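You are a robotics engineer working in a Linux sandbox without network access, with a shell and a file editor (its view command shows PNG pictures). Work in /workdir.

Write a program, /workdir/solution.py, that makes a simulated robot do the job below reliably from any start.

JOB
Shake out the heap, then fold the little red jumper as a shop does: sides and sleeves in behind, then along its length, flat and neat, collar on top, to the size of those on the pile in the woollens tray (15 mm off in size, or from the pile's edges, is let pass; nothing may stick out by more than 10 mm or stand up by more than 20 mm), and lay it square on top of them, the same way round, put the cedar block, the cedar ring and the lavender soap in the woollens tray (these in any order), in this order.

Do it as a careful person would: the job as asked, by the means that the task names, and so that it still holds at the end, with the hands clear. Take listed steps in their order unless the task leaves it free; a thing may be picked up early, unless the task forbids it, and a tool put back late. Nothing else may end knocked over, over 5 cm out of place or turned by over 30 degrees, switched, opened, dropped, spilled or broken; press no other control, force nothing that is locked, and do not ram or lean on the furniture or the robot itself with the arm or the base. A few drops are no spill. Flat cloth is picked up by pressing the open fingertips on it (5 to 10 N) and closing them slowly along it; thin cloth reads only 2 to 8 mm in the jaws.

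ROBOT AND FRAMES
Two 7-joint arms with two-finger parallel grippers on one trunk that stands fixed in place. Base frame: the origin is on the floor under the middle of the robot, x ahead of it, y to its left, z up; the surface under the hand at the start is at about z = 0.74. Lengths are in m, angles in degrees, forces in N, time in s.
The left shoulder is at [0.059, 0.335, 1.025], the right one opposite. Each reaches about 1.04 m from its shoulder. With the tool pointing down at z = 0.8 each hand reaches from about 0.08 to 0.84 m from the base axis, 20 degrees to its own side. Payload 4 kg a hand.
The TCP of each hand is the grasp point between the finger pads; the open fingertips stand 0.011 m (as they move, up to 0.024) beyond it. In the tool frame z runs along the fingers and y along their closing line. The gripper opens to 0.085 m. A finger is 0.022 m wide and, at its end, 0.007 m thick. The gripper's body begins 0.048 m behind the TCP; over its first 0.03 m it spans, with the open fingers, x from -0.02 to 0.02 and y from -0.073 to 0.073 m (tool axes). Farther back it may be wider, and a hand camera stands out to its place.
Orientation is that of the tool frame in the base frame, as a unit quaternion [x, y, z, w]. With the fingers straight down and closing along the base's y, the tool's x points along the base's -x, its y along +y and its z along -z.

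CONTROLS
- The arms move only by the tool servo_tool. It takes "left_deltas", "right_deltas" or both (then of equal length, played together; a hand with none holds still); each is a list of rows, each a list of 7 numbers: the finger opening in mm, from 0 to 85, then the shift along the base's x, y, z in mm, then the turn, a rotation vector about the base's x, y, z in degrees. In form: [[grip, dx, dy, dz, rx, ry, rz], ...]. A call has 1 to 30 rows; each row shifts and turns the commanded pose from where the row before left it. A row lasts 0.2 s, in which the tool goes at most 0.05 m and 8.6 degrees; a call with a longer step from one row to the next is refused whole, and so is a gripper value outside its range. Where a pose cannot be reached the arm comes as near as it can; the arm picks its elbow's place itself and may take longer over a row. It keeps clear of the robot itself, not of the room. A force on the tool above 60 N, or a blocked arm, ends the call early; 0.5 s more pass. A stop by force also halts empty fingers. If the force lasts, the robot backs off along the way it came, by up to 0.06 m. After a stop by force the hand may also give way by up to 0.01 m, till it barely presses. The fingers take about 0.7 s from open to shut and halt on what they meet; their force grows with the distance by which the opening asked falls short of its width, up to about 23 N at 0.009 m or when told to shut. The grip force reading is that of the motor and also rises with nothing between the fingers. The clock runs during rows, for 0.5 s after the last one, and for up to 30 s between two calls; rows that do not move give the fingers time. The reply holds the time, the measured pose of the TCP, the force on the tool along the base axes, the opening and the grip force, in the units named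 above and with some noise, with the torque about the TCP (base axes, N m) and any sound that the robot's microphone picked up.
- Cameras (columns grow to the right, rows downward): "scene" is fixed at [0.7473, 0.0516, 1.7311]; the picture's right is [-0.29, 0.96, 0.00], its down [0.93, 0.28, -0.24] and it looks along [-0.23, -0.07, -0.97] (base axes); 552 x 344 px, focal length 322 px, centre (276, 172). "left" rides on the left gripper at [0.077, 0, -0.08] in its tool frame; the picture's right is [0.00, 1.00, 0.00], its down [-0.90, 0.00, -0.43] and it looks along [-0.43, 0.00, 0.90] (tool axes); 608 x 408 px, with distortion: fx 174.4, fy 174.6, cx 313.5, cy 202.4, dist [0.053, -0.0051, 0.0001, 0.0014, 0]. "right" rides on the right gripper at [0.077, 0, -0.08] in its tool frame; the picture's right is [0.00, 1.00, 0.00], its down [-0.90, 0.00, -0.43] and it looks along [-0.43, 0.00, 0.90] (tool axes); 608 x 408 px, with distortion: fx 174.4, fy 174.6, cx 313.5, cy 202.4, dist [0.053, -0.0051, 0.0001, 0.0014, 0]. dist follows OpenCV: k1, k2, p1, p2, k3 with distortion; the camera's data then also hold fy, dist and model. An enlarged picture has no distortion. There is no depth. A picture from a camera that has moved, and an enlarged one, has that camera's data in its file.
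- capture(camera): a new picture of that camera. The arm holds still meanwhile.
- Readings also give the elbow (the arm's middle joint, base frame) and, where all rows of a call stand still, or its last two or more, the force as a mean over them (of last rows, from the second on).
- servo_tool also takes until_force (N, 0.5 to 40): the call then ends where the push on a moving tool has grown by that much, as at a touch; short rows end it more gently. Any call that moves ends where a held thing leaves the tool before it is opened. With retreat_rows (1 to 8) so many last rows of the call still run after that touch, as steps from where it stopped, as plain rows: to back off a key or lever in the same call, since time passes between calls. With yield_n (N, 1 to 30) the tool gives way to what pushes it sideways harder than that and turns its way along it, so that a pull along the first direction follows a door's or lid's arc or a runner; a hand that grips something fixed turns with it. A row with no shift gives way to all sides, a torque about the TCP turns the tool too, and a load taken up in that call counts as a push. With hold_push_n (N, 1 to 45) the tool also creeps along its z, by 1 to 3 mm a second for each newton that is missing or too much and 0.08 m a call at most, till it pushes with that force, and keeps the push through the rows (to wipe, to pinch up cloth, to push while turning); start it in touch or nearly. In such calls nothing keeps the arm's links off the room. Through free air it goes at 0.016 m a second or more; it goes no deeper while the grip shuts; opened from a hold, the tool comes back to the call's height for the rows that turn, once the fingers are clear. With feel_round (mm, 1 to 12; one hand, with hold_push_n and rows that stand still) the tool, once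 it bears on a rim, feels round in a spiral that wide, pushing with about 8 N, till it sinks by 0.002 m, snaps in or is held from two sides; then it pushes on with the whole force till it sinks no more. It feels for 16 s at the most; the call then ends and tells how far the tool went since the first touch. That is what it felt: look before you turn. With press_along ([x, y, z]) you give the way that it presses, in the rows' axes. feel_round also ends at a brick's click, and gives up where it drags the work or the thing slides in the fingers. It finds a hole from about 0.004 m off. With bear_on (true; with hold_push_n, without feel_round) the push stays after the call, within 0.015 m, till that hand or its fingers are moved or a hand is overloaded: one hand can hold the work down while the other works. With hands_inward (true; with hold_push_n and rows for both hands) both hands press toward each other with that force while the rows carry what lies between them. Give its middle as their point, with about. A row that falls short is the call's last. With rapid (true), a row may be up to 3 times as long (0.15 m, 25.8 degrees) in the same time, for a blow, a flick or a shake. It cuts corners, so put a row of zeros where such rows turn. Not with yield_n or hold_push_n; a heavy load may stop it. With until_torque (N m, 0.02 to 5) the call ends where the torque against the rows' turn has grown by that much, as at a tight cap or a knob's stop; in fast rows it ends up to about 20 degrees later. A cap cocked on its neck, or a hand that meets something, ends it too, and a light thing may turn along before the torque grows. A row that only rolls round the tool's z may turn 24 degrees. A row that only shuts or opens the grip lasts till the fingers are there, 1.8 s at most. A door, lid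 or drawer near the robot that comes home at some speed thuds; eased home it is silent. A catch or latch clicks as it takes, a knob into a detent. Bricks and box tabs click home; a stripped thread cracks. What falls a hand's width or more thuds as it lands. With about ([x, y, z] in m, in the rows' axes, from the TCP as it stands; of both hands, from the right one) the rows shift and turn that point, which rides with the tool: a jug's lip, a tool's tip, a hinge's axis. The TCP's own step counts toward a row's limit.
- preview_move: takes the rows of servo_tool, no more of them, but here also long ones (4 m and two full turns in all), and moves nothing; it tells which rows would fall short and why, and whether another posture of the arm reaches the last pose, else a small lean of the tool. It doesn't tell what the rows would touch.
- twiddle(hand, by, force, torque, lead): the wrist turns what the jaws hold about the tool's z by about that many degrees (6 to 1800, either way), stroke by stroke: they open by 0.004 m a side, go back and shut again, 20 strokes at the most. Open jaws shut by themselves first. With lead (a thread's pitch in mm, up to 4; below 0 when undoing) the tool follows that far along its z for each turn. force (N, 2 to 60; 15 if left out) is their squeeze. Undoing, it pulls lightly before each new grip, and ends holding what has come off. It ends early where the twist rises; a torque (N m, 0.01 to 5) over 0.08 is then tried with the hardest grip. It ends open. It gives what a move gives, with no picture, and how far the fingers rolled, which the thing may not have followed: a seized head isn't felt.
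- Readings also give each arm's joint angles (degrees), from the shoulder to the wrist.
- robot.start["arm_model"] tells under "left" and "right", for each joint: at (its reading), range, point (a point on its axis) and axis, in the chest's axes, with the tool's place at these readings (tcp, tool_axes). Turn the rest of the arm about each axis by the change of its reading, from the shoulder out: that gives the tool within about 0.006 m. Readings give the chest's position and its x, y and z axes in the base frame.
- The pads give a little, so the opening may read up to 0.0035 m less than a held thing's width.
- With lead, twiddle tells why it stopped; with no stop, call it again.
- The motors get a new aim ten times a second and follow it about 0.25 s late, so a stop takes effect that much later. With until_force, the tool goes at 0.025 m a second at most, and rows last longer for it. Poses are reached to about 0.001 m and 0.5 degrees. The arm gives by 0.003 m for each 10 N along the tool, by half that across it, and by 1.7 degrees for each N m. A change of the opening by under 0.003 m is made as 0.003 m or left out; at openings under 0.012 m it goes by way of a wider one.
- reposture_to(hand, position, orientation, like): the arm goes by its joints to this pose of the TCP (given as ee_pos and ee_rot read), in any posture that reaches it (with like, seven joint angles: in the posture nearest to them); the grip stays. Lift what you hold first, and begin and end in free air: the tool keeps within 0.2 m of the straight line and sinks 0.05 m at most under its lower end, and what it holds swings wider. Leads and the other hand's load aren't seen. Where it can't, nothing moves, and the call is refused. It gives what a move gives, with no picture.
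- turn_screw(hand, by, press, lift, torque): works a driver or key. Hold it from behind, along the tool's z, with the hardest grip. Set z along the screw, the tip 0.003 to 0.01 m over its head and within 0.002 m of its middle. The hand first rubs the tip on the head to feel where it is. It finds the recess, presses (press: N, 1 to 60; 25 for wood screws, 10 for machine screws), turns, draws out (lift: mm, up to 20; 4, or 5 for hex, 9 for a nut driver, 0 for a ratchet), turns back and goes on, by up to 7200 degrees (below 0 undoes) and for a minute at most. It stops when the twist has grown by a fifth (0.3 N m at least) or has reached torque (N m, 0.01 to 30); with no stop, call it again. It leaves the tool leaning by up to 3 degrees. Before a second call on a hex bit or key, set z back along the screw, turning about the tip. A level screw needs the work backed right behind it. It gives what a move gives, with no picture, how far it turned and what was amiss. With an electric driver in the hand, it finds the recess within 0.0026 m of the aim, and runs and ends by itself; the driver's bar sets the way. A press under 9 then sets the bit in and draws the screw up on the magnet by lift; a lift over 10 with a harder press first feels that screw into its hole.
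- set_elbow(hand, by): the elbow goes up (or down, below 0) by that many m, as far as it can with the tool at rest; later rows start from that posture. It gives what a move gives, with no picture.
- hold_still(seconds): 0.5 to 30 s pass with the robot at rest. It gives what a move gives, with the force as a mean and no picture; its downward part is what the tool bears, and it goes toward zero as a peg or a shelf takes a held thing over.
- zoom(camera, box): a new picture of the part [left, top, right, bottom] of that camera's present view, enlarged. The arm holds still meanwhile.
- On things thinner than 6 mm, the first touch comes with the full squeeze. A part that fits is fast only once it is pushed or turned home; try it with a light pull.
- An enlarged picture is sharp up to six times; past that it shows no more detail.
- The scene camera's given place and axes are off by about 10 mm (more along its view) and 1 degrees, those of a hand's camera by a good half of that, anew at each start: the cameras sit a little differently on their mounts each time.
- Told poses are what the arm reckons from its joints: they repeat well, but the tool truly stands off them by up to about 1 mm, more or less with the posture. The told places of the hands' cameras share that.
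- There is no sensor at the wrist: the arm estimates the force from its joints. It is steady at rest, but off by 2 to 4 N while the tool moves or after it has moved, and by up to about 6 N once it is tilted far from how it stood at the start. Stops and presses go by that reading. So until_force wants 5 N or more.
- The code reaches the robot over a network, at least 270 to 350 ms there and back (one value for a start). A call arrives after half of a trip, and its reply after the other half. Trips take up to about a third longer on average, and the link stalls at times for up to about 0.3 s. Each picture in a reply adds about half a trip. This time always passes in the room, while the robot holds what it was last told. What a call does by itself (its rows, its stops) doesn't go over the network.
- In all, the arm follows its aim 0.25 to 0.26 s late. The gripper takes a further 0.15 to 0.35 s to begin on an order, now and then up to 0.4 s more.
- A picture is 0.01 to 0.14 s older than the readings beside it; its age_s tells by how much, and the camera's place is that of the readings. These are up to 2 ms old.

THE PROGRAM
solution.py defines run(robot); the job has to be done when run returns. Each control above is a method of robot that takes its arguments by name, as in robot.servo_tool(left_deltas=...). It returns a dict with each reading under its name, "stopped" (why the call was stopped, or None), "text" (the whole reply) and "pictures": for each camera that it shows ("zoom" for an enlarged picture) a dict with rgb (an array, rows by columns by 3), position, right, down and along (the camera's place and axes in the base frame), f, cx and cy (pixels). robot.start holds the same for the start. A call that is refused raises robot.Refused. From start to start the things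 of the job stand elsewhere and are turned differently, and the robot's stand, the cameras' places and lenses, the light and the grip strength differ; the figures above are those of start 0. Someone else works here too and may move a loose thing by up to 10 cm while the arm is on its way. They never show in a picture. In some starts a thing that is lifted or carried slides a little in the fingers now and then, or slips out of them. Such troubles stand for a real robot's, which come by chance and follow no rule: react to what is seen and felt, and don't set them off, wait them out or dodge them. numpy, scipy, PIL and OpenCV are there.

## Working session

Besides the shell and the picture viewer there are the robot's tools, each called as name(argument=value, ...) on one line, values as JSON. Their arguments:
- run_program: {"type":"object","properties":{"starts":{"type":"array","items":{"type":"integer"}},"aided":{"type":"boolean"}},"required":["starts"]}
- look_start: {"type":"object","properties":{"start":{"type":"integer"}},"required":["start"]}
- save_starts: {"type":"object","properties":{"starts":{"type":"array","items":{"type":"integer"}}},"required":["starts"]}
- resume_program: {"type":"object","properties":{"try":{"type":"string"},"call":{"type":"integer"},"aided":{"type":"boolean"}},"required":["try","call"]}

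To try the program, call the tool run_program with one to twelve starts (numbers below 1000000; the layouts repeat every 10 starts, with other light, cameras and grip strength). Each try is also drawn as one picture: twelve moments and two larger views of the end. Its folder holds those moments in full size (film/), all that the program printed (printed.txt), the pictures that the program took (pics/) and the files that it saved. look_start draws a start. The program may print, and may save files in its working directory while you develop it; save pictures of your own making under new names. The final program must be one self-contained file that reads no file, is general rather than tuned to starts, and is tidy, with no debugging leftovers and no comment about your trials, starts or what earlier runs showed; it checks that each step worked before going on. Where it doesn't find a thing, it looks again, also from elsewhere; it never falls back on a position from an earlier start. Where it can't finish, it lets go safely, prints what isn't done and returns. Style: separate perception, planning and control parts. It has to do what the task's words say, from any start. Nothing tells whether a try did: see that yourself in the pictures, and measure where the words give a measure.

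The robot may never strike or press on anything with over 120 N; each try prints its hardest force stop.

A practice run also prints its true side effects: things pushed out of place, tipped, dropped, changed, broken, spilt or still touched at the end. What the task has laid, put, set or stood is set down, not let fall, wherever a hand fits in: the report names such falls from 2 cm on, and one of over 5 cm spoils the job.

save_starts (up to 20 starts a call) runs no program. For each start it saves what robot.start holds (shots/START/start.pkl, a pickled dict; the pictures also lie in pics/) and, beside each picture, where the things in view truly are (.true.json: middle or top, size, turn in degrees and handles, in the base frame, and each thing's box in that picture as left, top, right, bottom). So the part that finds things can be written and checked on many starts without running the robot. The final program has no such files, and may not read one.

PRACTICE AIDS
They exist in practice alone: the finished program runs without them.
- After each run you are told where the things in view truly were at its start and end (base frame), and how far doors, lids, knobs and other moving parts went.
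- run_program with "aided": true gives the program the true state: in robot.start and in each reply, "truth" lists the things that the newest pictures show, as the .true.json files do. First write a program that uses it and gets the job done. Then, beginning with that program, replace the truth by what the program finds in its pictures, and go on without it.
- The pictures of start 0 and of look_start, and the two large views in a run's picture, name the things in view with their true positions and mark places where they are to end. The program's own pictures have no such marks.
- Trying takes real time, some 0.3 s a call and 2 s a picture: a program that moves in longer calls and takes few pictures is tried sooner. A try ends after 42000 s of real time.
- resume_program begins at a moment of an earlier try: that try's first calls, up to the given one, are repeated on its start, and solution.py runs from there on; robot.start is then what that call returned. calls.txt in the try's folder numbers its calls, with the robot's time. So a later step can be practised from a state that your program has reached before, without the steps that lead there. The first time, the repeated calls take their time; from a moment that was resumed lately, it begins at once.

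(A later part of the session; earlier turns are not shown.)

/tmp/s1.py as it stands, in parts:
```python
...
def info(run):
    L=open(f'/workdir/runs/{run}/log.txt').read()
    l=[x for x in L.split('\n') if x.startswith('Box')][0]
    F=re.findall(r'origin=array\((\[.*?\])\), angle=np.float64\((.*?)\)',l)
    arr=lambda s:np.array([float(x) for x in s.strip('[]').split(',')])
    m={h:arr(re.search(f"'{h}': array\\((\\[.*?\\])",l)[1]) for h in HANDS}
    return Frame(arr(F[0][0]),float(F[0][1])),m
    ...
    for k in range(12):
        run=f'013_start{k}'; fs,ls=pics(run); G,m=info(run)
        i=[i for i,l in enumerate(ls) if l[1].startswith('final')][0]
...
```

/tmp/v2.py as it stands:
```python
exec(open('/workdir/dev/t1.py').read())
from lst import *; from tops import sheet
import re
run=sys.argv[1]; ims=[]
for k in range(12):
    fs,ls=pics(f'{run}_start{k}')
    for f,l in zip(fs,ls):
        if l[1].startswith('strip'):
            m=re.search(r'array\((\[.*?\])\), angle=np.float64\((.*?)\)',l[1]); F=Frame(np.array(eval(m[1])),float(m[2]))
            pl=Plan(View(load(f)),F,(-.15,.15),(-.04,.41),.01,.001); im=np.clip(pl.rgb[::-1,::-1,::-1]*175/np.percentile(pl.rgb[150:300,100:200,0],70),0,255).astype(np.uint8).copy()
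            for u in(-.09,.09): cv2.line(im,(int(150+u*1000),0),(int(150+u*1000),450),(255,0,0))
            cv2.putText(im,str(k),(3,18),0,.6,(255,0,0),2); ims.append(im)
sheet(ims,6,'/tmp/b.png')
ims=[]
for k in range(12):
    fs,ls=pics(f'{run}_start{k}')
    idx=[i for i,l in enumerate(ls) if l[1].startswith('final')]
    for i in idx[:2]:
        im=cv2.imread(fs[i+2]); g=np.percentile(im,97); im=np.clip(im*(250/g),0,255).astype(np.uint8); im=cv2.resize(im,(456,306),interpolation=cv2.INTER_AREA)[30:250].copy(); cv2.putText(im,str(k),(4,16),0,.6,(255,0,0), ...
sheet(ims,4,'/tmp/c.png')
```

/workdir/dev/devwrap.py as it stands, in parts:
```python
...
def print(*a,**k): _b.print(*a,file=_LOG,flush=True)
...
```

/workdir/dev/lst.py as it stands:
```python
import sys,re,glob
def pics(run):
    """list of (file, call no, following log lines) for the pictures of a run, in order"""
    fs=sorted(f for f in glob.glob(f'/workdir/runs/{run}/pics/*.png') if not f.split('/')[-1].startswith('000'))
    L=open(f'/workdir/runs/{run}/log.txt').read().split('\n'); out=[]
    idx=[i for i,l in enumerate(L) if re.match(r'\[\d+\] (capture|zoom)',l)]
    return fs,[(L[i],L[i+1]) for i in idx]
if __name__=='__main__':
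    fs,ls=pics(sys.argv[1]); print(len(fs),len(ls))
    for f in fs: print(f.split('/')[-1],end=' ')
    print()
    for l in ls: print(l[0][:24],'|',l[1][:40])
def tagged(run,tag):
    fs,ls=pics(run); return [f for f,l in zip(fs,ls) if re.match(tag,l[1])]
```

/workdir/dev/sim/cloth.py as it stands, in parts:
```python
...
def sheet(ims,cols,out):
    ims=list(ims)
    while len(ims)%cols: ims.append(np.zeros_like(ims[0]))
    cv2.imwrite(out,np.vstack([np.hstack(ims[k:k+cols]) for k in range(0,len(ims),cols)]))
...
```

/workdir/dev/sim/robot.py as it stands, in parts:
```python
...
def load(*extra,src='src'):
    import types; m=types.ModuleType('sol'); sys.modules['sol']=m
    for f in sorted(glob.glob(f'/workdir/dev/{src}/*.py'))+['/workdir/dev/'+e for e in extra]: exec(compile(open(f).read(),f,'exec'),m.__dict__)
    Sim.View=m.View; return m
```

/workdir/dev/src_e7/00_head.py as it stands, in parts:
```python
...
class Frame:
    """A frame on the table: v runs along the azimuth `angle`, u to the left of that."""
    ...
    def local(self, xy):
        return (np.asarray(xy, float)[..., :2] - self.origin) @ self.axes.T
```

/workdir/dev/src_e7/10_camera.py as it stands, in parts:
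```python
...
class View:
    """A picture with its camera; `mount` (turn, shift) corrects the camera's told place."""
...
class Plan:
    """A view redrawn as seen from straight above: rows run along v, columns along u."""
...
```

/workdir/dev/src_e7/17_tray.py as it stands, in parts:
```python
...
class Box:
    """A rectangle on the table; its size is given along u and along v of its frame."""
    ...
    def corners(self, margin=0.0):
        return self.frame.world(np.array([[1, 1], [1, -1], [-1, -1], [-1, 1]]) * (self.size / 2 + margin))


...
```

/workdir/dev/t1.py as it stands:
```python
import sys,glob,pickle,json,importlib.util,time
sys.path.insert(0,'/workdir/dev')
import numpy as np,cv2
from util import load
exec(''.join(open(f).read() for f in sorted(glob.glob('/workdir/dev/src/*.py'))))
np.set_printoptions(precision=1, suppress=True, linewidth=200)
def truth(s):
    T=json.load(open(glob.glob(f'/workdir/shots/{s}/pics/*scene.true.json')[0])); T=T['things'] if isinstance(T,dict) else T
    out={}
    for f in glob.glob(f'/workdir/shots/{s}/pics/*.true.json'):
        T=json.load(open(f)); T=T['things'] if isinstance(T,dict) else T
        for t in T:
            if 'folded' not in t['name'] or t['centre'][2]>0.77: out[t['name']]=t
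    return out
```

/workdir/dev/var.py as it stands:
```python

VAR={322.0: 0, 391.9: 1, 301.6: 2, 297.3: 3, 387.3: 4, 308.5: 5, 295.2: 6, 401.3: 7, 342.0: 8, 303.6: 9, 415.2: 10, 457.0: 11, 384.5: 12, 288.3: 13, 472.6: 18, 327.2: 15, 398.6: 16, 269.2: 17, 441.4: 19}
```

View /tmp/b.png

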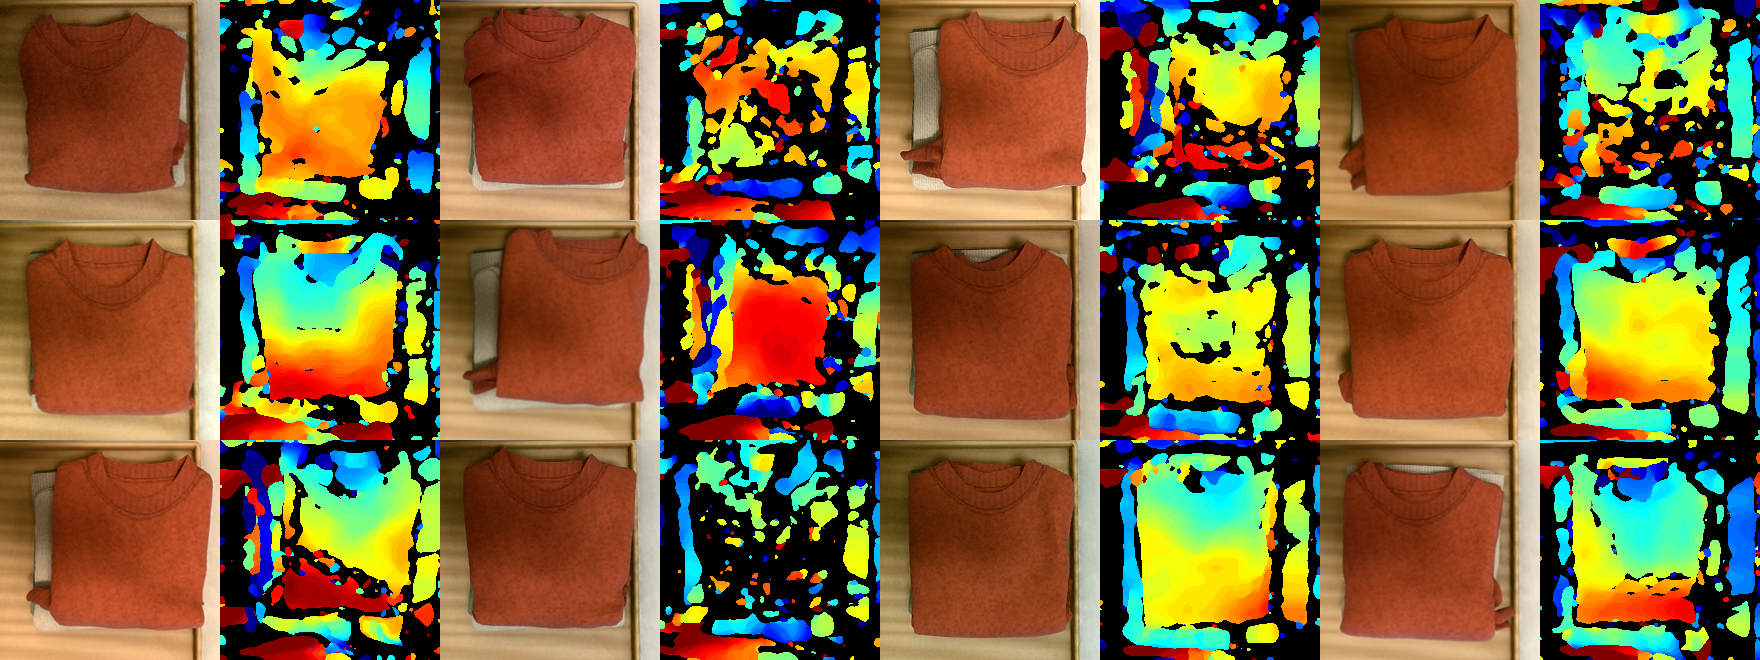

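```bash
cd /workdir/runs; grep -vE "^\s+text" 013_start1/log.txt | cut -c1-210 | sed -n 45,175p
```

```text
[42] servo n8r 73s t=110.2 R[0.454,-0.562,1.153] w6.5 F[4.1,-2.5,-2.1] q[1,2,4,104,51,63,-92]
[43] servo n8r 129s t=113.7 R[0.457,-0.195,0.791] w70.7 F[2.4,-3.1,-2.4] q[20,39,-14,109,37,42,-131]
[44] servo n7 16s t=116.6 R[0.458,-0.195,0.92] w85.3 F[2.6,-1.9,-0.8] q[16,26,-20,102,27,60,-119]
[45] repos n0 17s t=124.0 R[0.42,-0.499,1.12] w85.3 F[4.4,-0.1,-0.2] q[-83,31,-92,84,31,89,-6]
[46] capture right T [[0.516,-0.782,0.742],[0.493,-0.179,0.744],[0.378,-0.404,0.741],[0.481,-0.696,0.741]] [0.394, -0.56, 0.745] 0.47 0.778
[47] zoom right
strand End(xy=array([ 0.475, -0.169]), angle=56.8029908857691, width=np.float64(0.040506887529162386)) End(xy=array([ 0.5 , -0.83]), angle=-105.79290283173009, width=np.float64(0.059965899479387366)) 0.66138944
[48] servo n8r 7s t=128.3 L[0.477,-0.167,0.794] w70.5 F[1.2,0.7,1.6] q[30,63,-33,60,18,60,69] R[0.501,-0.831,0.792] w70.5 F[2.8,-1.3,0.8] q[-68,82,-83,47,79,91,96]
[49] servo n10 58s t=131.6 L[0.48,-0.167,0.764] w48.3 F[-0.5,1.3,5.3] q[30,65,-32,60,19,57,69] R[0.501,-0.831,0.761] w47.3 F[0.3,-1.5,2.6] q[-68,84,-81,48,79,88,95]
[50] servo n2 204s t=137.6 L[0.48,-0.168,0.767] w3.5 F[-0.9,-0.6,8.5] q[30,65,-32,61,19,57,68] R[0.5,-0.832,0.764] w6.5 F[-1.5,0.5,8.4] q[-68,84,-81,48,79,88,95]
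[51] servo n10r 135s t=141.5 L[0.392,-0.16,1.173] w3.5 F[0.4,-0.6,0.7] q[61,32,-10,43,24,94,26] R[0.391,-0.839,1.173] w6.5 F[3.6,-0.1,0.0] q[-86,55,-104,38,63,106,123]
[52] servo n10r 124s t=145.6 L[0.283,-0.159,1.124] w3.5 F[0.0,0.1,2.2] q[69,25,-12,64,24,85,10] R[0.282,-0.841,1.123] w6.5 F[1.9,-0.6,-0.5] q[-101,58,-104,50,56,106,127]
[53] servo n10 105s t=149.2 L[0.619,-0.157,0.826] w3.5 F[0.4,0.5,0.8] q[38,57,-11,62,23,42,34] R[0.618,-0.842,0.825] w6.5 F[3.7,-0.9,-2.3] q[-67,84,-89,38,69,75,121]
[54] servo n9 57s t=153.0 L[0.647,-0.156,0.925] w85.3 F[-0.1,0.4,1.2] q[36,54,-15,49,20,56,41] R[0.646,-0.842,0.924] w85.3 F[1.0,0.0,-1.3] q[-63,77,-92,32,69,79,120]
[55] servo n5r 4s t=155.9 L[0.401,0.299,1.048] w85.3 F[-0.1,-0.2,1.6] q[-2,-1,-2,108,-6,64,32]
[56] repos n0 4s t=158.9 L[0.4,0.3,1.05] w85.3 F[1.5,-0.4,0.1] q[-2,-1,-2,108,-6,65,32]
[57] repos n0 13s t=166.2 R[0.42,-0.5,1.12] w85.3 F[2.4,-2.9,-2.0] q[-83,31,-94,84,32,90,-7]
[58] capture right T [[0.657,-0.8,0.741],[0.667,-0.16,0.743],[0.495,-0.374,0.742],[0.526,-0.694,0.742]] [0.462, -0.539, 0.746] 0.63 0.77
[59] zoom right
hem (Frame(origin=array([ 0.394, -0.542]), angle=4.820766078092646), 0.24988397307550558)
J {'shoulder': (0.089, 0.32), 'hem': (0.064, 0.02), 'side_turn': (0.192, 0.13), 'sleeve_turn': 0.37} K {'opening': 58} (0.003, 32)
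[60] servo n10r 7s t=170.9 L[0.387,-0.421,0.803] w32.4 F[0.5,-0.6,1.3] q[58,70,-19,38,10,49,20] R[0.407,-0.657,0.801] w32.4 F[2.5,-0.2,-0.4] q[-82,86,-97,88,76,97,87]
[61] servo n9 78s t=174.8 L[0.39,-0.424,0.769] w1.9 F[2.3,1.2,8.6] q[58,73,-19,38,10,45,20] R[0.409,-0.657,0.767] w2.7 F[3.9,-3.6,8.5] q[-83,89,-95,90,80,94,86]
[62] servo n11r 73s t=177.9 L[0.458,-0.264,1.195] w1.9 F[-1.5,-1.7,-1.0] q[52,37,-17,37,17,75,38] R[0.428,-0.509,1.196] w2.7 F[2.7,-2.2,-0.2] q[-83,46,-117,73,42,103,68]
[63] servo n10r 53s t=180.7 L[0.755,-0.256,1.198] w1.9 F[-1.0,-1.7,3.9] q[30,48,-22,45,14,18,48] R[0.727,-0.504,1.202] w2.7 F[3.2,-0.3,0.3] q[-40,51,-90,36,62,89,75]
[64] servo n10r 86s t=184.3 L[0.412,-0.216,0.848] w1.9 F[0.0,0.2,2.5] q[45,46,-17,82,12,35,33] R[0.38,-0.458,0.848] w2.7 F[1.3,-1.1,0.0] q[-82,66,-92,121,63,68,45]
[65] servo n10r 93s t=189.0 L[0.334,-0.207,0.908] w85.3 F[-0.2,1.3,-0.1] q[48,42,-21,76,8,55,31] R[0.302,-0.447,0.907] w85.3 F[0.6,-0.5,0.0] q[-92,59,-103,124,48,75,50]
[66] servo n5r 4s t=190.9 L[0.398,0.3,1.05] w85.3 F[1.7,2.1,-0.6] q[3,-1,3,108,-6,65,32]
[67] repos n0 6s t=193.3 L[0.4,0.3,1.05] w85.3 F[1.5,2.5,0.8] q[3,-1,3,108,-5,65,32]
[68] repos n0 9s t=197.6 R[0.453,-0.352,1.121] w85.3 F[0.6,-3.2,-1.7] q[-60,18,-76,86,20,83,-16]
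[69] capture right T [[0.647,-0.491,0.751],[0.588,-0.191,0.741],[0.563,-0.155,0.765],[0.535,-0.466,0.757]] [0.598, -0.314, 0.743] 0.75 0.773
[70] zoom right
hem (Frame(origin=array([ 0.248, -0.266]), angle=-8.833414651219016), 0.22466475023910637)
body Frame(origin=array([ 0.25 , -0.265]), angle=np.float64(-10.364808275275283)) [0.013 0.352] -5.684816240147594 1.080793209373951 0.0002985987812280655 True
[71] servo n8r 7s t=201.9 L[0.267,-0.166,0.801] w32.4 F[1.2,1.7,2.1] q[50,44,-21,95,16,35,21] R[0.235,-0.38,0.8] w32.4 F[1.5,-1.4,-0.6] q[-105,88,-86,132,52,66,69]
[72] servo n9 54s t=205.1 L[0.269,-0.168,0.768] w2.7 F[2.5,1.8,9.2] q[52,47,-19,96,18,30,20] R[0.235,-0.38,0.762] w1.9 F[-1.6,-2.6,2.3] q[-104,92,-80,132,59,64,69]
[73] servo n13r 104s t=208.9 L[0.397,-0.262,1.284] w2.4 F[2.1,0.6,2.0] q[55,30,-22,37,22,77,24] R[0.394,-0.51,1.283] w1.9 F[2.5,-2.6,-1.9] q[-92,40,-128,67,43,106,81]
[74] servo n13r 77s t=212.3 L[0.463,-0.266,0.955] w2.4 F[1.7,-1.5,1.6] q[44,47,-23,59,16,54,26] R[0.464,-0.511,0.952] w1.9 F[2.2,-0.2,-1.2] q[-73,51,-83,93,44,77,80]
[75] servo n13r 72s t=216.9 L[0.661,-0.262,0.909] w85.3 F[2.2,0.7,1.4] q[35,65,-24,35,16,51,41] R[0.667,-0.512,0.908] w85.3 F[2.9,-0.2,-2.6] q[-40,68,-71,44,50,93,93]
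[76] servo n6r 7s t=219.5 L[0.4,0.301,1.05] w85.3 F[1.9,-0.3,1.4] q[-10,-1,-9,108,-6,64,32]
[77] repos n0 4s t=221.3 L[0.4,0.3,1.05] w85.3 F[1.6,1.2,0.8] q[-9,-1,-10,108,-6,64,32]
[78] repos n0 13s t=227.6 R[0.43,-0.39,1.12] w85.3 F[1.8,-0.6,-1.8] q[-74,19,-86,88,21,83,-12]
[79] capture right T [[0.242,-0.462,0.745],[0.238,-0.231,0.747],[0.402,-0.246,0.741],[0.392,-0.529,0.741]] [0.323, -0.386, 0.742] 0.81 0.764
[80] zoom right
hem (Frame(origin=array([ 0.675, -0.396]), angle=-181.35585997610667), 0.25357099597548616)
body Frame(origin=array([ 0.679, -0.393]), angle=np.float64(-180.69286901102015)) [-0.001  0.355] -181.55014363441907 0.8464353606104851 0.03223713859915733 True
[81] servo n9r 9s t=232.4 L[0.289,-0.256,0.793] w69.9 F[1.0,0.3,2.2] q[65,57,-7,62,6,61,-70]
[82] servo n10 78s t=236.8 L[0.292,-0.255,0.765] w5.7 F[-0.3,3.3,8.9] q[66,60,-6,62,6,58,-71]
[83] servo n7 87s t=240.0 L[0.343,-0.127,0.794] w50.5 F[0.2,-0.9,2.7] q[54,47,-7,86,6,48,-61]
[84] servo n7 6s t=243.0 L[0.343,-0.128,0.923] w85.3 F[2.2,0.9,1.0] q[54,37,-8,78,5,66,-60]
[85] servo n4r 8s t=246.3 L[0.4,0.3,1.05] w85.3 F[1.1,-0.9,2.9] q[6,-1,5,107,-5,65,31]
[86] repos n0 5s t=248.7 L[0.4,0.3,1.05] w85.3 F[1.6,-1.7,3.1] q[6,-1,5,108,-5,65,32]
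[87] capture right T [[0.242,-0.462,0.745],[0.302,-0.102,0.747],[0.398,-0.241,0.741],[0.392,-0.529,0.741]] [0.323, -0.386, 0.742] 0.82 0.767
[88] zoom right
sleeve Frame(origin=array([ 0.677, -0.393]), angle=np.float64(-180.9652109322902)) [0.001 0.353] -181.50663954588163 0.8730287738144398 0.0352826789021492 True
[89] servo n9r 8s t=253.7 L[0.363,-0.3,0.799] w44.3 F[0.1,0.3,0.8] q[64,68,-6,37,8,75,-62] R[0.657,-0.328,0.798] w44.8 F[0.9,-0.8,1.1] q[-21,62,-49,70,47,67,-35]
[90] servo n9 91s t=257.3 L[0.364,-0.302,0.767] w4.1 F[-1.4,-0.2,10.0] q[63,70,-6,38,7,71,-62] R[0.661,-0.328,0.766] w4.3 F[1.7,0.2,6.7] q[-21,65,-49,70,49,64,-36]
[91] zoom scene
[92] servo n13r 185s t=262.3 L[0.359,-0.295,1.296] w3.5 F[1.9,-0.9,0.5] q[49,31,-42,39,31,73,-30] R[0.573,-0.528,1.298] w4.3 F[2.0,-2.5,-0.5] q[-44,26,-54,40,31,97,-38]
[93] zoom scene
[94] servo n13r 132s t=266.8 L[0.542,-0.289,1.182] w3.5 F[0.1,-0.5,-0.1] q[35,44,-51,44,47,60,49] R[0.396,-0.569,1.151] w4.1 F[2.1,-0.9,-2.1] q[-72,16,-50,75,13,91,-97]
[95] zoom scene
[96] servo n12 145s t=270.6 L[0.516,-0.25,0.884] w3.5 F[-0.8,-2.3,0.5] q[40,65,-46,40,45,73,51] R[0.368,-0.52,0.847] w4.1 F[1.0,-0.8,-3.3] q[-60,30,-38,118,28,41,-116]
[97] zoom scene
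[98] servo n12 149s t=275.5 L[0.602,-0.293,0.916] w85.3 F[-0.2,-1.3,3.6] q[38,66,-45,35,48,60,60] R[0.431,-0.557,0.914] w85.3 F[1.6,-1.2,-2.6] q[-58,31,-40,99,23,58,-115]
[99] servo n6r 9s t=279.0 L[0.401,0.3,1.05] w85.3 F[-0.2,1.1,2.9] q[-39,0,-39,107,-5,65,32]
[100] repos n0 4s t=280.9 L[0.4,0.3,1.05] w85.3 F[0.4,0.7,3.0] q[-39,0,-39,107,-5,65,32]
[101] repos n0 15s t=287.0 R[0.42,-0.38,1.12] w85.3 F[2.7,-2.5,-2.0] q[-77,20,-91,90,21,83,-15]
[102] capture right T [[0.458,-0.346,0.744],[0.537,-0.415,0.745],[0.575,-0.283,0.745],[0.508,-0.293,0.741]] [0.566, -0.243, 0.742] 0.38 0.779
[103] zoom right
strip Frame(origin=array([ 0.382, -0.54 ]), angle=np.float64(57.509584761336924)) ([142, 146, 154, 155, 155, 164], array([0.002, 0.344]), np.float64(0.51), array([-0.085,  0.081, -0.006,  0.356]))
[104] servo n9r 18s t=292.0 L[0.427,-0.349,0.798] w58.3 F[0.4,0.7,2.0] q[58,70,-27,39,40,62,-48] R[0.533,-0.416,0.798] w58.3 F[1.0,-3.2,0.5] q[-38,59,-48,81,35,70,-47]
[105] servo n10 326s t=296.7 L[0.428,-0.35,0.771] w7.3 F[0.0,0.4,11.3] q[58,72,-28,40,42,60,-49] R[0.538,-0.418,0.77] w9.2 F[1.3,-1.0,13.7] q[-37,62,-47,82,37,67,-48]
[106] zoom scene
[107] servo n13 247s t=301.3 L[0.555,-0.094,1.032] w5.9 F[-0.4,1.2,2.6] q[10,45,-56,63,29,66,16] R[0.59,-0.206,1.032] w8.4 F[2.5,-1.8,-3.4] q[-20,44,-49,61,11,85,-92]
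[108] zoom scene
[109] servo n13 208s t=305.9 L[0.51,0.058,0.94] w5.9 F[-0.4,-0.2,0.9] q[-17,48,-66,89,29,57,44] R[0.502,-0.074,0.938] w8.4 F[0.9,-0.1,-0.4] q[-11,35,-45,95,7,48,-124]
[110] zoom scene
[111] servo n12 125s t=311.1 L[0.391,0.066,0.978] w84.8 F[0.4,-1.4,1.3] q[-27,35,-78,106,23,51,38] R[0.382,-0.068,0.976] w85.3 F[0.7,-1.2,-0.9] q[-19,20,-56,111,-2,44,-126]
[112] repos n0 15s t=317.8 R[0.43,-0.4,1.12] w85.3 F[2.7,-1.8,-1.4] q[-76,21,-88,88,22,84,-12]
[113] servo n5r 5s t=320.3 L[0.366,0.0,1.1] w84.8 F[1.1,1.0,1.3] q[44,19,-5,73,2,88,-45]
[114] capture left T [[0.54,0.017,0.792],[0.37,-0.068,0.809],[0.501,-0.037,0.811],[0.472,0.026,0.812]] [0.531, -0.01, 0.805] 0.2 0.843
[115] zoom left
final {'name': 'little red jumper', 'centre': [0.439, -0.007, 0.813], 'corners': [[0.362, -0.074, 0.813], [0.51, -0.089, 0.818], [0.535, 0.062, 0.8], [0.369, 0.069, 0.809]], 'top_z': 0.843, 'own_corners': [[0.5
[116] servo n5r 9s t=325.4 L[0.445,0.146,0.901] w84.8 F[-0.5,-0.3,2.5] q[-47,54,-58,116,-21,34,112]
[117] capture left T [[0.54,0.017,0.792],[0.37,-0.068,0.809],[0.501,-0.037,0.811],[0.472,0.026,0.812]] [0.531, -0.01, 0.805] 0.2 0.843
[118] zoom left
[119] servo n2r 5s t=328.6 L[0.445,0.146,1.0] w84.8 F[1.0,0.6,2.1] q[-15,19,-34,100,-10,58,78]
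extent [-0.09   0.09  -0.077  0.106]
[120] servo n8r 8s t=332.0 L[0.494,0.124,0.823] w19.7 F[1.0,0.2,1.2] q[35,39,30,104,-47,49,27] R[0.478,-0.138,0.823] w20.5 F[1.9,-1.8,-3.3] q[-18,47,-52,107,35,38,-52]
[121] servo n8 26s t=335.2 L[0.494,0.125,0.92] w19.7 F[0.0,-0.9,2.8] q[39,30,35,98,-38,61,16] R[0.477,-0.138,0.92] w20.5 F[2.2,0.1,-1.3] q[-24,40,-62,100,27,52,-48]
[122] repos n0 6s t=338.4 R[0.43,-0.399,1.12] w20.5 F[3.1,0.5,-1.4] q[-75,20,-87,88,22,84,-12]
[123] servo n4r 4s t=340.1 L[0.366,0.002,1.1] w85.3 F[1.7,0.0,2.5] q[74,21,41,75,-13,88,-31]
[124] capture left T [[0.54,0.017,0.792],[0.37,-0.068,0.809],[0.501,-0.037,0.811],[0.472,0.026,0.812]] [0.531, -0.01, 0.805] 0.2 0.843
[125] zoom left
final {'name': 'little red jumper', 'centre': [0.439, -0.007, 0.813], 'corners': [[0.362, -0.074, 0.813], [0.51, -0.089, 0.818], [0.535, 0.062, 0.8], [0.369, 0.069, 0.809]], 'top_z': 0.843, 'own_corners': [[0.5
[126] servo n5r 11s t=345.8 L[0.445,0.146,0.9] w85.3 F[-1.5,-0.4,4.0] q[-13,37,-4,117,-64,61,151]
[127] capture left T [[0.54,0.017,0.792],[0.37,-0.068,0.809],[0.501,-0.037,0.811],[0.472,0.026,0.812]] [0.531, -0.01, 0.805] 0.2 0.843
[128] zoom left
[129] servo n2r 5s t=348.6 L[0.446,0.147,1.0] w85.3 F[1.2,-0.2,3.4] q[32,16,27,102,-30,65,97]
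[130] servo n4r 6s t=351.6 L[0.62,0.023,1.106] w85.3 F[-0.5,-0.2,1.7] q[48,41,53,48,-37,88,18]
[131] capture left T [[0.54,0.017,0.792],[0.37,-0.068,0.809],[0.501,-0.037,0.811],[0.472,0.026,0.812]] [0.531, -0.01, 0.805] 0.2 0.843
things [('lavender soap', array([0.694, 0.003]), 99), ('cedar block', array([0.661, 0.085]), 132), ('cedar ring', array([ 0.699, -0.066]), 0)]
[132] servo n3r 4s t=353.8 L[0.652,0.025,0.956] w85.3 F[-0.4,-0.2,1.6] q[50,49,52,64,-42,69,25]
[133] capture left T [[0.54,0.017,0.792],[0.37,-0.068,0.809],[0.501,-0.037,0.811],[0.472,0.026,0.812]] [0.531, -0.01, 0.805] 0.2 0.843
[134] servo n5r 8s t=356.7 L[0.692,0.011,0.798] w52.1 F[-0.4,-0.3,1.8] q[12,60,-7,62,-29,48,84]
[135] servo n4 4s t=358.7 L[0.692,0.011,0.767] w52.1 F[0.4,-0.1,2.8] q[12,63,-8,63,-29,46,86]
[136] servo n1 4s t=360.3 L[0.692,0.011,0.768] w32.1 F[0.7,-0.2,3.2] q[12,63,-8,63,-29,46,86]
[137] servo n3 4s t=361.8 L[0.692,0.01,0.808] w32.1 F[0.2,-1.4,1.7] q[12,60,-7,62,-28,49,83]
[138] servo n8 7s t=364.1 L[0.509,0.124,0.796] w32.1 F[0.6,-1.7,0.8] q[-5,46,-18,103,-31,35,112]
[139] servo n5 6s t=366.0 L[0.509,0.124,0.773] w32.1 F[-0.5,1.7,3.6] q[-6,49,-19,103,-31,32,114]
[140] servo n5 7s t=368.3 L[0.51,0.14,0.828] w45.9 F[-1.5,-0.5,4.3] q[-7,42,-17,102,-30,40,111]
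[141] servo n3 3s t=369.7 L[0.51,0.14,0.928] w45.9 F[0.9,0.8,3.1] q[-6,31,-16,97,-27,54,103]
[142] servo n5r 6s t=372.3 L[0.565,-0.118,1.106] w85.3 F[1.9,1.6,2.1] q[57,46,54,37,-42,92,15]
[143] capture left T [[0.54,0.017,0.792],[0.37,-0.068,0.809],[0.501,-0.037,0.811],[0.472,0.026,0.812]] [0.531, -0.01, 0.805] 0.2 0.843
things [('cedar block', array([0.66 , 0.084]), 132), ('cedar ring', array([ 0.698, -0.066]), 0)]
[144] servo n3r 5s t=375.0 L[0.659,-0.041,0.956] w85.3 F[0.4,0.3,1.6] q[51,54,53,52,-46,75,22]
[145] capture left T [[0.54,0.017,0.792],[0.37,-0.068,0.809],[0.501,-0.037,0.811],[0.472,0.026,0.812]] [0.531, -0.01, 0.805] 0.2 0.843
[146] servo n4r 6s t=378.1 L[0.694,-0.062,0.798] w57.2 F[2.2,-1.9,2.3] q[54,62,47,75,-72,39,47]
[147] servo n4 5s t=380.1 L[0.694,-0.061,0.767] w57.2 F[-1.0,-0.5,1.5] q[54,65,46,76,-75,36,50]
[148] servo n1 4s t=381.7 L[0.693,-0.061,0.768] w37.5 F[-0.9,-0.5,1.8] q[54,65,46,76,-75,36,50]
[149] servo n3 5s t=383.1 L[0.693,-0.061,0.807] w37.5 F[0.0,-0.4,2.1] q[54,62,48,75,-71,39,46]
[150] servo n7 7s t=385.6 L[0.627,0.109,0.808] w37.5 F[2.2,0.4,4.0] q[14,52,14,82,-52,55,114]
[151] servo n7 7s t=387.8 L[0.437,0.129,0.795] w37.5 F[-0.4,1.9,1.3] q[11,39,6,118,-62,39,142]
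[152] servo n5 5s t=389.6 L[0.437,0.129,0.772] w37.5 F[0.7,0.2,3.6] q[9,42,4,118,-65,37,146]
[153] servo n5 6s t=392.0 L[0.438,0.144,0.828] w51.6 F[0.8,0.4,2.1] q[11,34,9,118,-56,44,137]
[154] servo n3 3s t=393.6 L[0.438,0.144,0.928] w51.6 F[1.3,0.1,2.7] q[14,23,13,112,-44,56,120]
[155] servo n4r 5s t=396.1 L[0.636,0.164,1.106] w85.3 F[1.9,2.3,1.8] q[48,42,76,60,-49,90,28]
[156] capture left T [[0.54,0.017,0.792],[0.37,-0.068,0.809],[0.501,-0.037,0.811],[0.472,0.026,0.812]] [0.531, -0.01, 0.805] 0.2 0.843
things [('cedar block', array([0.661, 0.085]), 129)]
[157] servo n3r 3s t=398.1 L[0.619,0.104,0.956] w85.3 F[0.6,1.7,2.7] q[58,49,72,81,-55,70,38]
```

```bash
cd /workdir/dev; OMP_NUM_THREADS=1 python /tmp/v2.py 013; cat /tmp/v3.py
```

```text
import sys; sys.path.insert(0,'/workdir/dev')
from lst import *; from tops import *
ims=[]; run=sys.argv[1]
for k in map(int,sys.argv[2:]):
    fs,ls=pics(f'{run}_start{k}')
    sel=[(f,l) for f,l in zip(fs,ls) if re.match('hem|sleeve',l[1])]
    row=[top(f,0.0026,(0.2,0.78,-0.80,-0.08)) for f,l in sel[-4:]]
    ims+=row+[np.zeros_like(row[0])]*(4-len(row))
sheet(ims,8,'/tmp/b.png')
```

View /tmp/b.png

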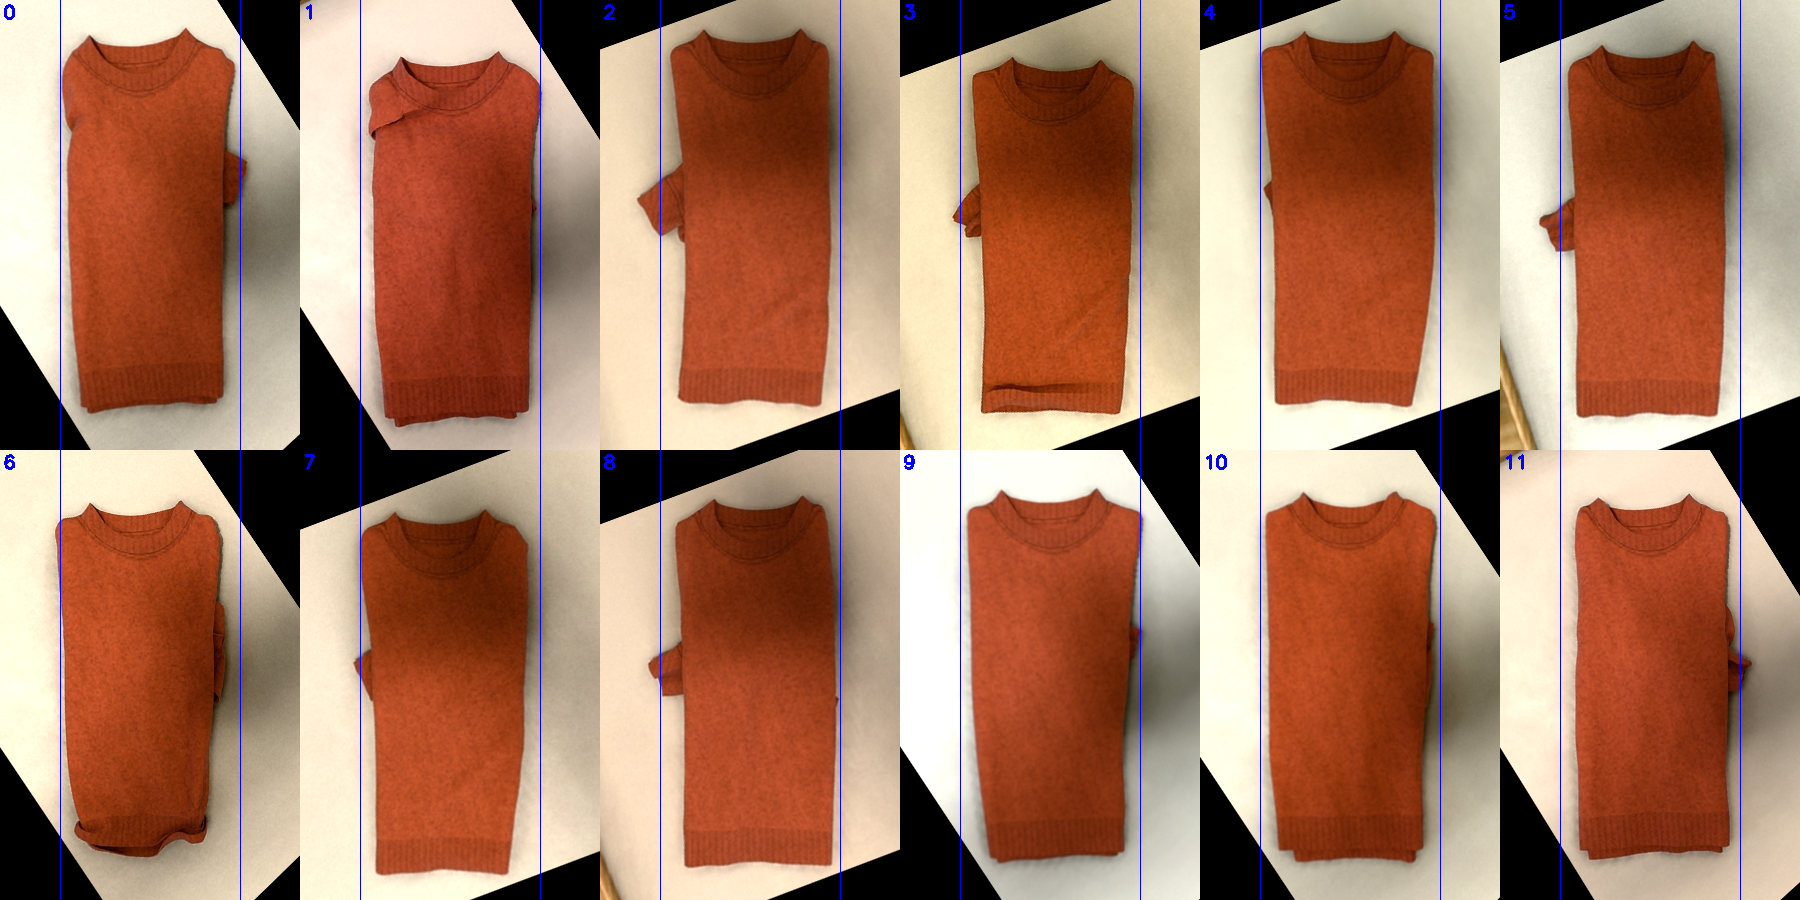

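```bash
cd /workdir/dev/sim; cat flow.py h1.py h2.py; ls /tmp/r1 | head -20
```

```text
"""The real Job on the offline cloth."""
from robot import *
import multiprocessing as mp, traceback
S=load(); globals().update({k:v for k,v in vars(S).items() if k[0]!='_'})
np.set_printoptions(precision=3,suppress=True,linewidth=200)
class Flow:
    def __init__(s,n=0,ik=True,**par):
        s.R=R=Sim(n,ik,**par); s.c=R.c; R.box=(.2,.84,-.92,.16); R.res=.003; s.job=j=Job(R); s.log=[]
        j.pile=Box(Frame(np.array([.445,.02]),2),np.array([.171,.176])); j.tray=Box(Frame(np.array([.43,.05]),2),np.array([.27,.29]))
        S.front_seam=lambda v,f,h:0.03*s.front(); S.print=lambda *a:s.log.append(' '.join(map(str,a)))
        sc=j.see_cloth
        def see(*a,**k): c=sc(*a,**k); R.snap(); return c
        j.see_cloth=see; j.clear('left'); j.clear('right')
    def front(s):
        c=s.c; m=np.hypot(*(c.uv-[0,.27]).T)<.03; return c.x[m&(c.side>0),2].mean()>c.x[m&(c.side<0),2].mean()
    def place(s,xy,ang,up): s.c.place(xy,ang,up); s.R.wait(2)
    def packet(s):
        c=s.c; q=s.job.pile.frame.local(c.x); c.top((.0,1.,-.9,.3),.002); z=c.z[cv2.erode((c.ids>=0).astype(np.uint8),np.ones((7,7)))>0]-TABLE-.056
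        s.R.snap(); return f'u{(1000*q[:,0].min()):.0f},{(1000*q[:,0].max()):.0f} v{(1000*q[:,1].min()):.0f},{(1000*q[:,1].max()):.0f} h{1000*np.median(z):.0f}/{1000*z.max():.0f}'
def _one(job):
    f,kw=job; kw=dict(kw); L=Flow(**kw.pop('par',{})); t=time.time()
    try: r=f(L,**kw)
    except Exception: r=traceback.format_exc(); L.R.snap('exc')
    print(f.__name__,job[1],r,f'({time.time()-t:.0f}s)',*['\n    '+l for l in L.log],flush=True); return L.R.film
def runall(jobs,cols=None,out='/tmp/a.png'):
    with mp.Pool(2) as p: films=p.map(_one,jobs,1)
    cols=cols or max(map(len,films)); ims=[]
    for f in films: ims+=f+[np.zeros_like(f[0])]*(-len(f)%cols)
    CL.sheet(ims,cols,out)
def strip_info(b): return np.round(1000*b.widths([.02,.06,.12,.18,.24,.3])).astype(int).tolist(),b.neck,round(b.collar_misfit,2),extent(b.cloth,b.hem).T.ravel()
# e7 from the cuffs on
import flow
from flow import *
for e in('var.py','e7.py'): exec(compile(open('/workdir/dev/'+e).read(),e,'exec'),S.__dict__)
def full(L,up,k):
    j=L.job; j.__class__=S.Exp; j.robot=L.R; L.R.truth={'little red jumper':0,'folded jumper':0}; j.scene=None
    L.place([.30,-.52],0,up); cloth=j.see_cloth([LANE,-.5])
    near, far = (strand_end(cloth.points, heading(90 * side)) for side in (1, -1))
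    hold = j.take_both({"left": end_pinch("left", near, -90, 15), "right": end_pinch("right", far, 90)})[0]
    j.arms.go(*cuff_path(Hold(np.clip(hold.span + 0.02, 0.64, 0.73), FACING), dict(j.arms.aim)), longest=11)
    hem=find_hem(j.see_cloth([LANE,-.5]),0); L.log.append(str(hem))
    j.before_pile=lambda:L.c.pile(j.pile.frame.origin,j.pile.frame.angle)
    ins=j.inspect
    def inspect(): L.log.append(L.packet()); return ins()
    j.inspect=inspect
    j.trial(k,hem); return L.R.t
if __name__=='__main__': runall([(full,dict(up=True,k=0)),(full,dict(up=False,k=1))],5)
from flow import *
def full(L,up,span,way):
    j=L.job
    L.place([.30,-.52],0,up); cloth=j.see_cloth([LANE,-.5]); L.R.film=[]
    near, far = (strand_end(cloth.points, heading(90 * side)) for side in (1, -1))
    hold = j.take_both({"left": end_pinch("left", near, -90, 15), "right": end_pinch("right", far, 90)})[0]
    j.arms.go(*cuff_path(Hold(span, FACING), dict(j.arms.aim),way), longest=11)
    c=j.see_cloth([LANE,-.5]); hem=find_hem(c,0)
    return hold.span,hem,hem and np.median(c.ends(hem[0],.1,np.linspace(-.08,.08,7)),axis=1)
if __name__=='__main__': runall([(full,dict(up=up,span=sp,way=w)) for w in(((0.25, 0.41), (0.25, 0.37), (0.44, 0.22), (0.63, 0.03)),((0.25, 0.41), (0.25, 0.35), (0.46, 0.22), (0.63, 0.03))) for up,sp in((1,.65),(0,.69),(1,.71),(0,.73))],4)
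0.pkl
1.pkl
10.pkl
100.pkl
101.pkl
102.pkl
104.pkl
105.pkl
106.pkl
108.pkl
109.pkl
11.pkl
110.pkl
111.pkl
112.pkl
113.pkl
114.pkl
115.pkl
116.pkl
12.pkl
```

```bash
cd /workdir/dev; cat > /tmp/s2.py <<'EOF'
exec(open('/tmp/s1.py').read().split("if __name__")[0])
ims=[]
for k in (0,4,7,10):
    run=f'013_start{k}'; fs,ls=pics(run); G,m=info(run)
    f=tagged(run,'Box')[0]
    L=open(f'/workdir/runs/{run}/log.txt').read(); l=[x for x in L.split('\n') if x.startswith('final')][0]
    T=eval(l[l.index("{'name': 'folded"):]); print(T,G)
    v=View(load(f),m['left']); p=Plan(v,G,(-.11,.11),(-.11,.11),.043,.0005)
    im=np.clip(p.rgb[:,:,::-1]*230/np.percentile(p.rgb,98),0,255).astype(np.uint8).copy()
    B=Box(Frame(np.array(T['centre'][:2]),T.get('turn',T.get('yaw',0))),np.array(T['size'][1::-1]))
    c=(G.local(B.corners())-p.corner)/p.step; cv2.polylines(im,[c.round().astype(np.int32)],True,(255,0,0),1)
    ims.append(im[::-1,::-1])
sheet(ims,4,'/tmp/b.png')
EOF
OMP_NUM_THREADS=1 python /tmp/s2.py; python - <<'EOF'
import json,glob
T=json.load(open(glob.glob('/workdir/shots/0/pics/*scene.true.json')[0]))
print(json.dumps(T)[:2500])
EOF
```

```text
{'name': 'folded jumper', 'centre': [0.435, 0.045, 0.783], 'size': [0.184, 0.183, 0.026], 'yaw': -87.0, 'tilt': 0, 'foot_top_z': [0.771, 0.796]} Frame(origin=array([0.4, 0. ]), angle=0.9525933600378755)
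{'name': 'folded jumper', 'centre': [0.43, 0.061, 0.783], 'size': [0.184, 0.183, 0.026], 'yaw': -89.0, 'tilt': 0, 'foot_top_z': [0.771, 0.796]} Frame(origin=array([0.4, 0.1]), angle=-1.0475513357315758)
{'name': 'folded jumper', 'centre': [0.459, 0.056, 0.783], 'size': [0.184, 0.183, 0.026], 'yaw': -92.0, 'tilt': 0, 'foot_top_z': [0.771, 0.796]} Frame(origin=array([0.5, 0.1]), angle=-3.344513050757798)
{'name': 'folded jumper', 'centre': [0.435, 0.045, 0.783], 'size': [0.184, 0.183, 0.026], 'yaw': -87.0, 'tilt': 0, 'foot_top_z': [0.771, 0.796]} Frame(origin=array([0.4, 0. ]), angle=1.4537434525844322)
{"time_s": 0.0, "things": [{"name": "little red jumper", "centre": [0.471, -0.312, 0.764], "corners": [[0.374, -0.371, 0.742], [0.549, -0.41, 0.742], [0.545, -0.265, 0.743], [0.426, -0.243, 0.753]], "top_z": 0.828, "own_corners": [[0.484, -0.216, 0.745], [0.559, -0.398, 0.743], [0.496, -0.355, 0.748], [0.416, -0.318, 0.743]], "lies_open": 0.2, "neck": [0.537, -0.288, 0.741], "box": [153, 113, 219, 164]}, {"name": "cedar block", "centre": [0.666, 0.179, 0.75], "size": [0.045, 0.028, 0.02], "yaw": -82.0, "tilt": 0, "foot_top_z": [0.74, 0.76], "box": [314, 234, 331, 245]}, {"name": "woollens tray", "top": [0.415, 0.075, 0.745], "size": [0.258, 0.278], "yaw": -88.0}, {"name": "cedar ring", "centre": [0.631, -0.098, 0.748], "size": [0.038, 0.036, 0.017], "yaw": 74.0, "tilt": 0, "foot_top_z": [0.74, 0.757], "box": [232, 197, 245, 209]}, {"name": "lavender soap", "centre": [0.717, -0.227, 0.75], "size": [0.05, 0.032, 0.02], "yaw": -65.0, "tilt": 0, "foot_top_z": [0.74, 0.76], "box": [181, 212, 198, 224]}, {"name": "folded jumper", "centre": [0.435, 0.045, 0.783], "size": [0.184, 0.183, 0.026], "yaw": -87.0, "tilt": 0, "foot_top_z": [0.771, 0.796], "box": [266, 123, 333, 187]}, {"name":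 "folded jumper", "centre": [0.439, 0.053, 0.758], "size": [0.184, 0.183, 0.026], "yaw": -90.0, "tilt": 0, "foot_top_z": [0.744, 0.772], "box": [267, 140, 334, 192]}, {"name": "woollens tray", "centre": [0.415, 0.075, 0.751], "size": [0.27, 0.29, 0.022], "yaw": -88.0, "tilt": 0, "foot_top_z": [0.74, 0.762], "box": [258, 103, 360, 207]}]}
```

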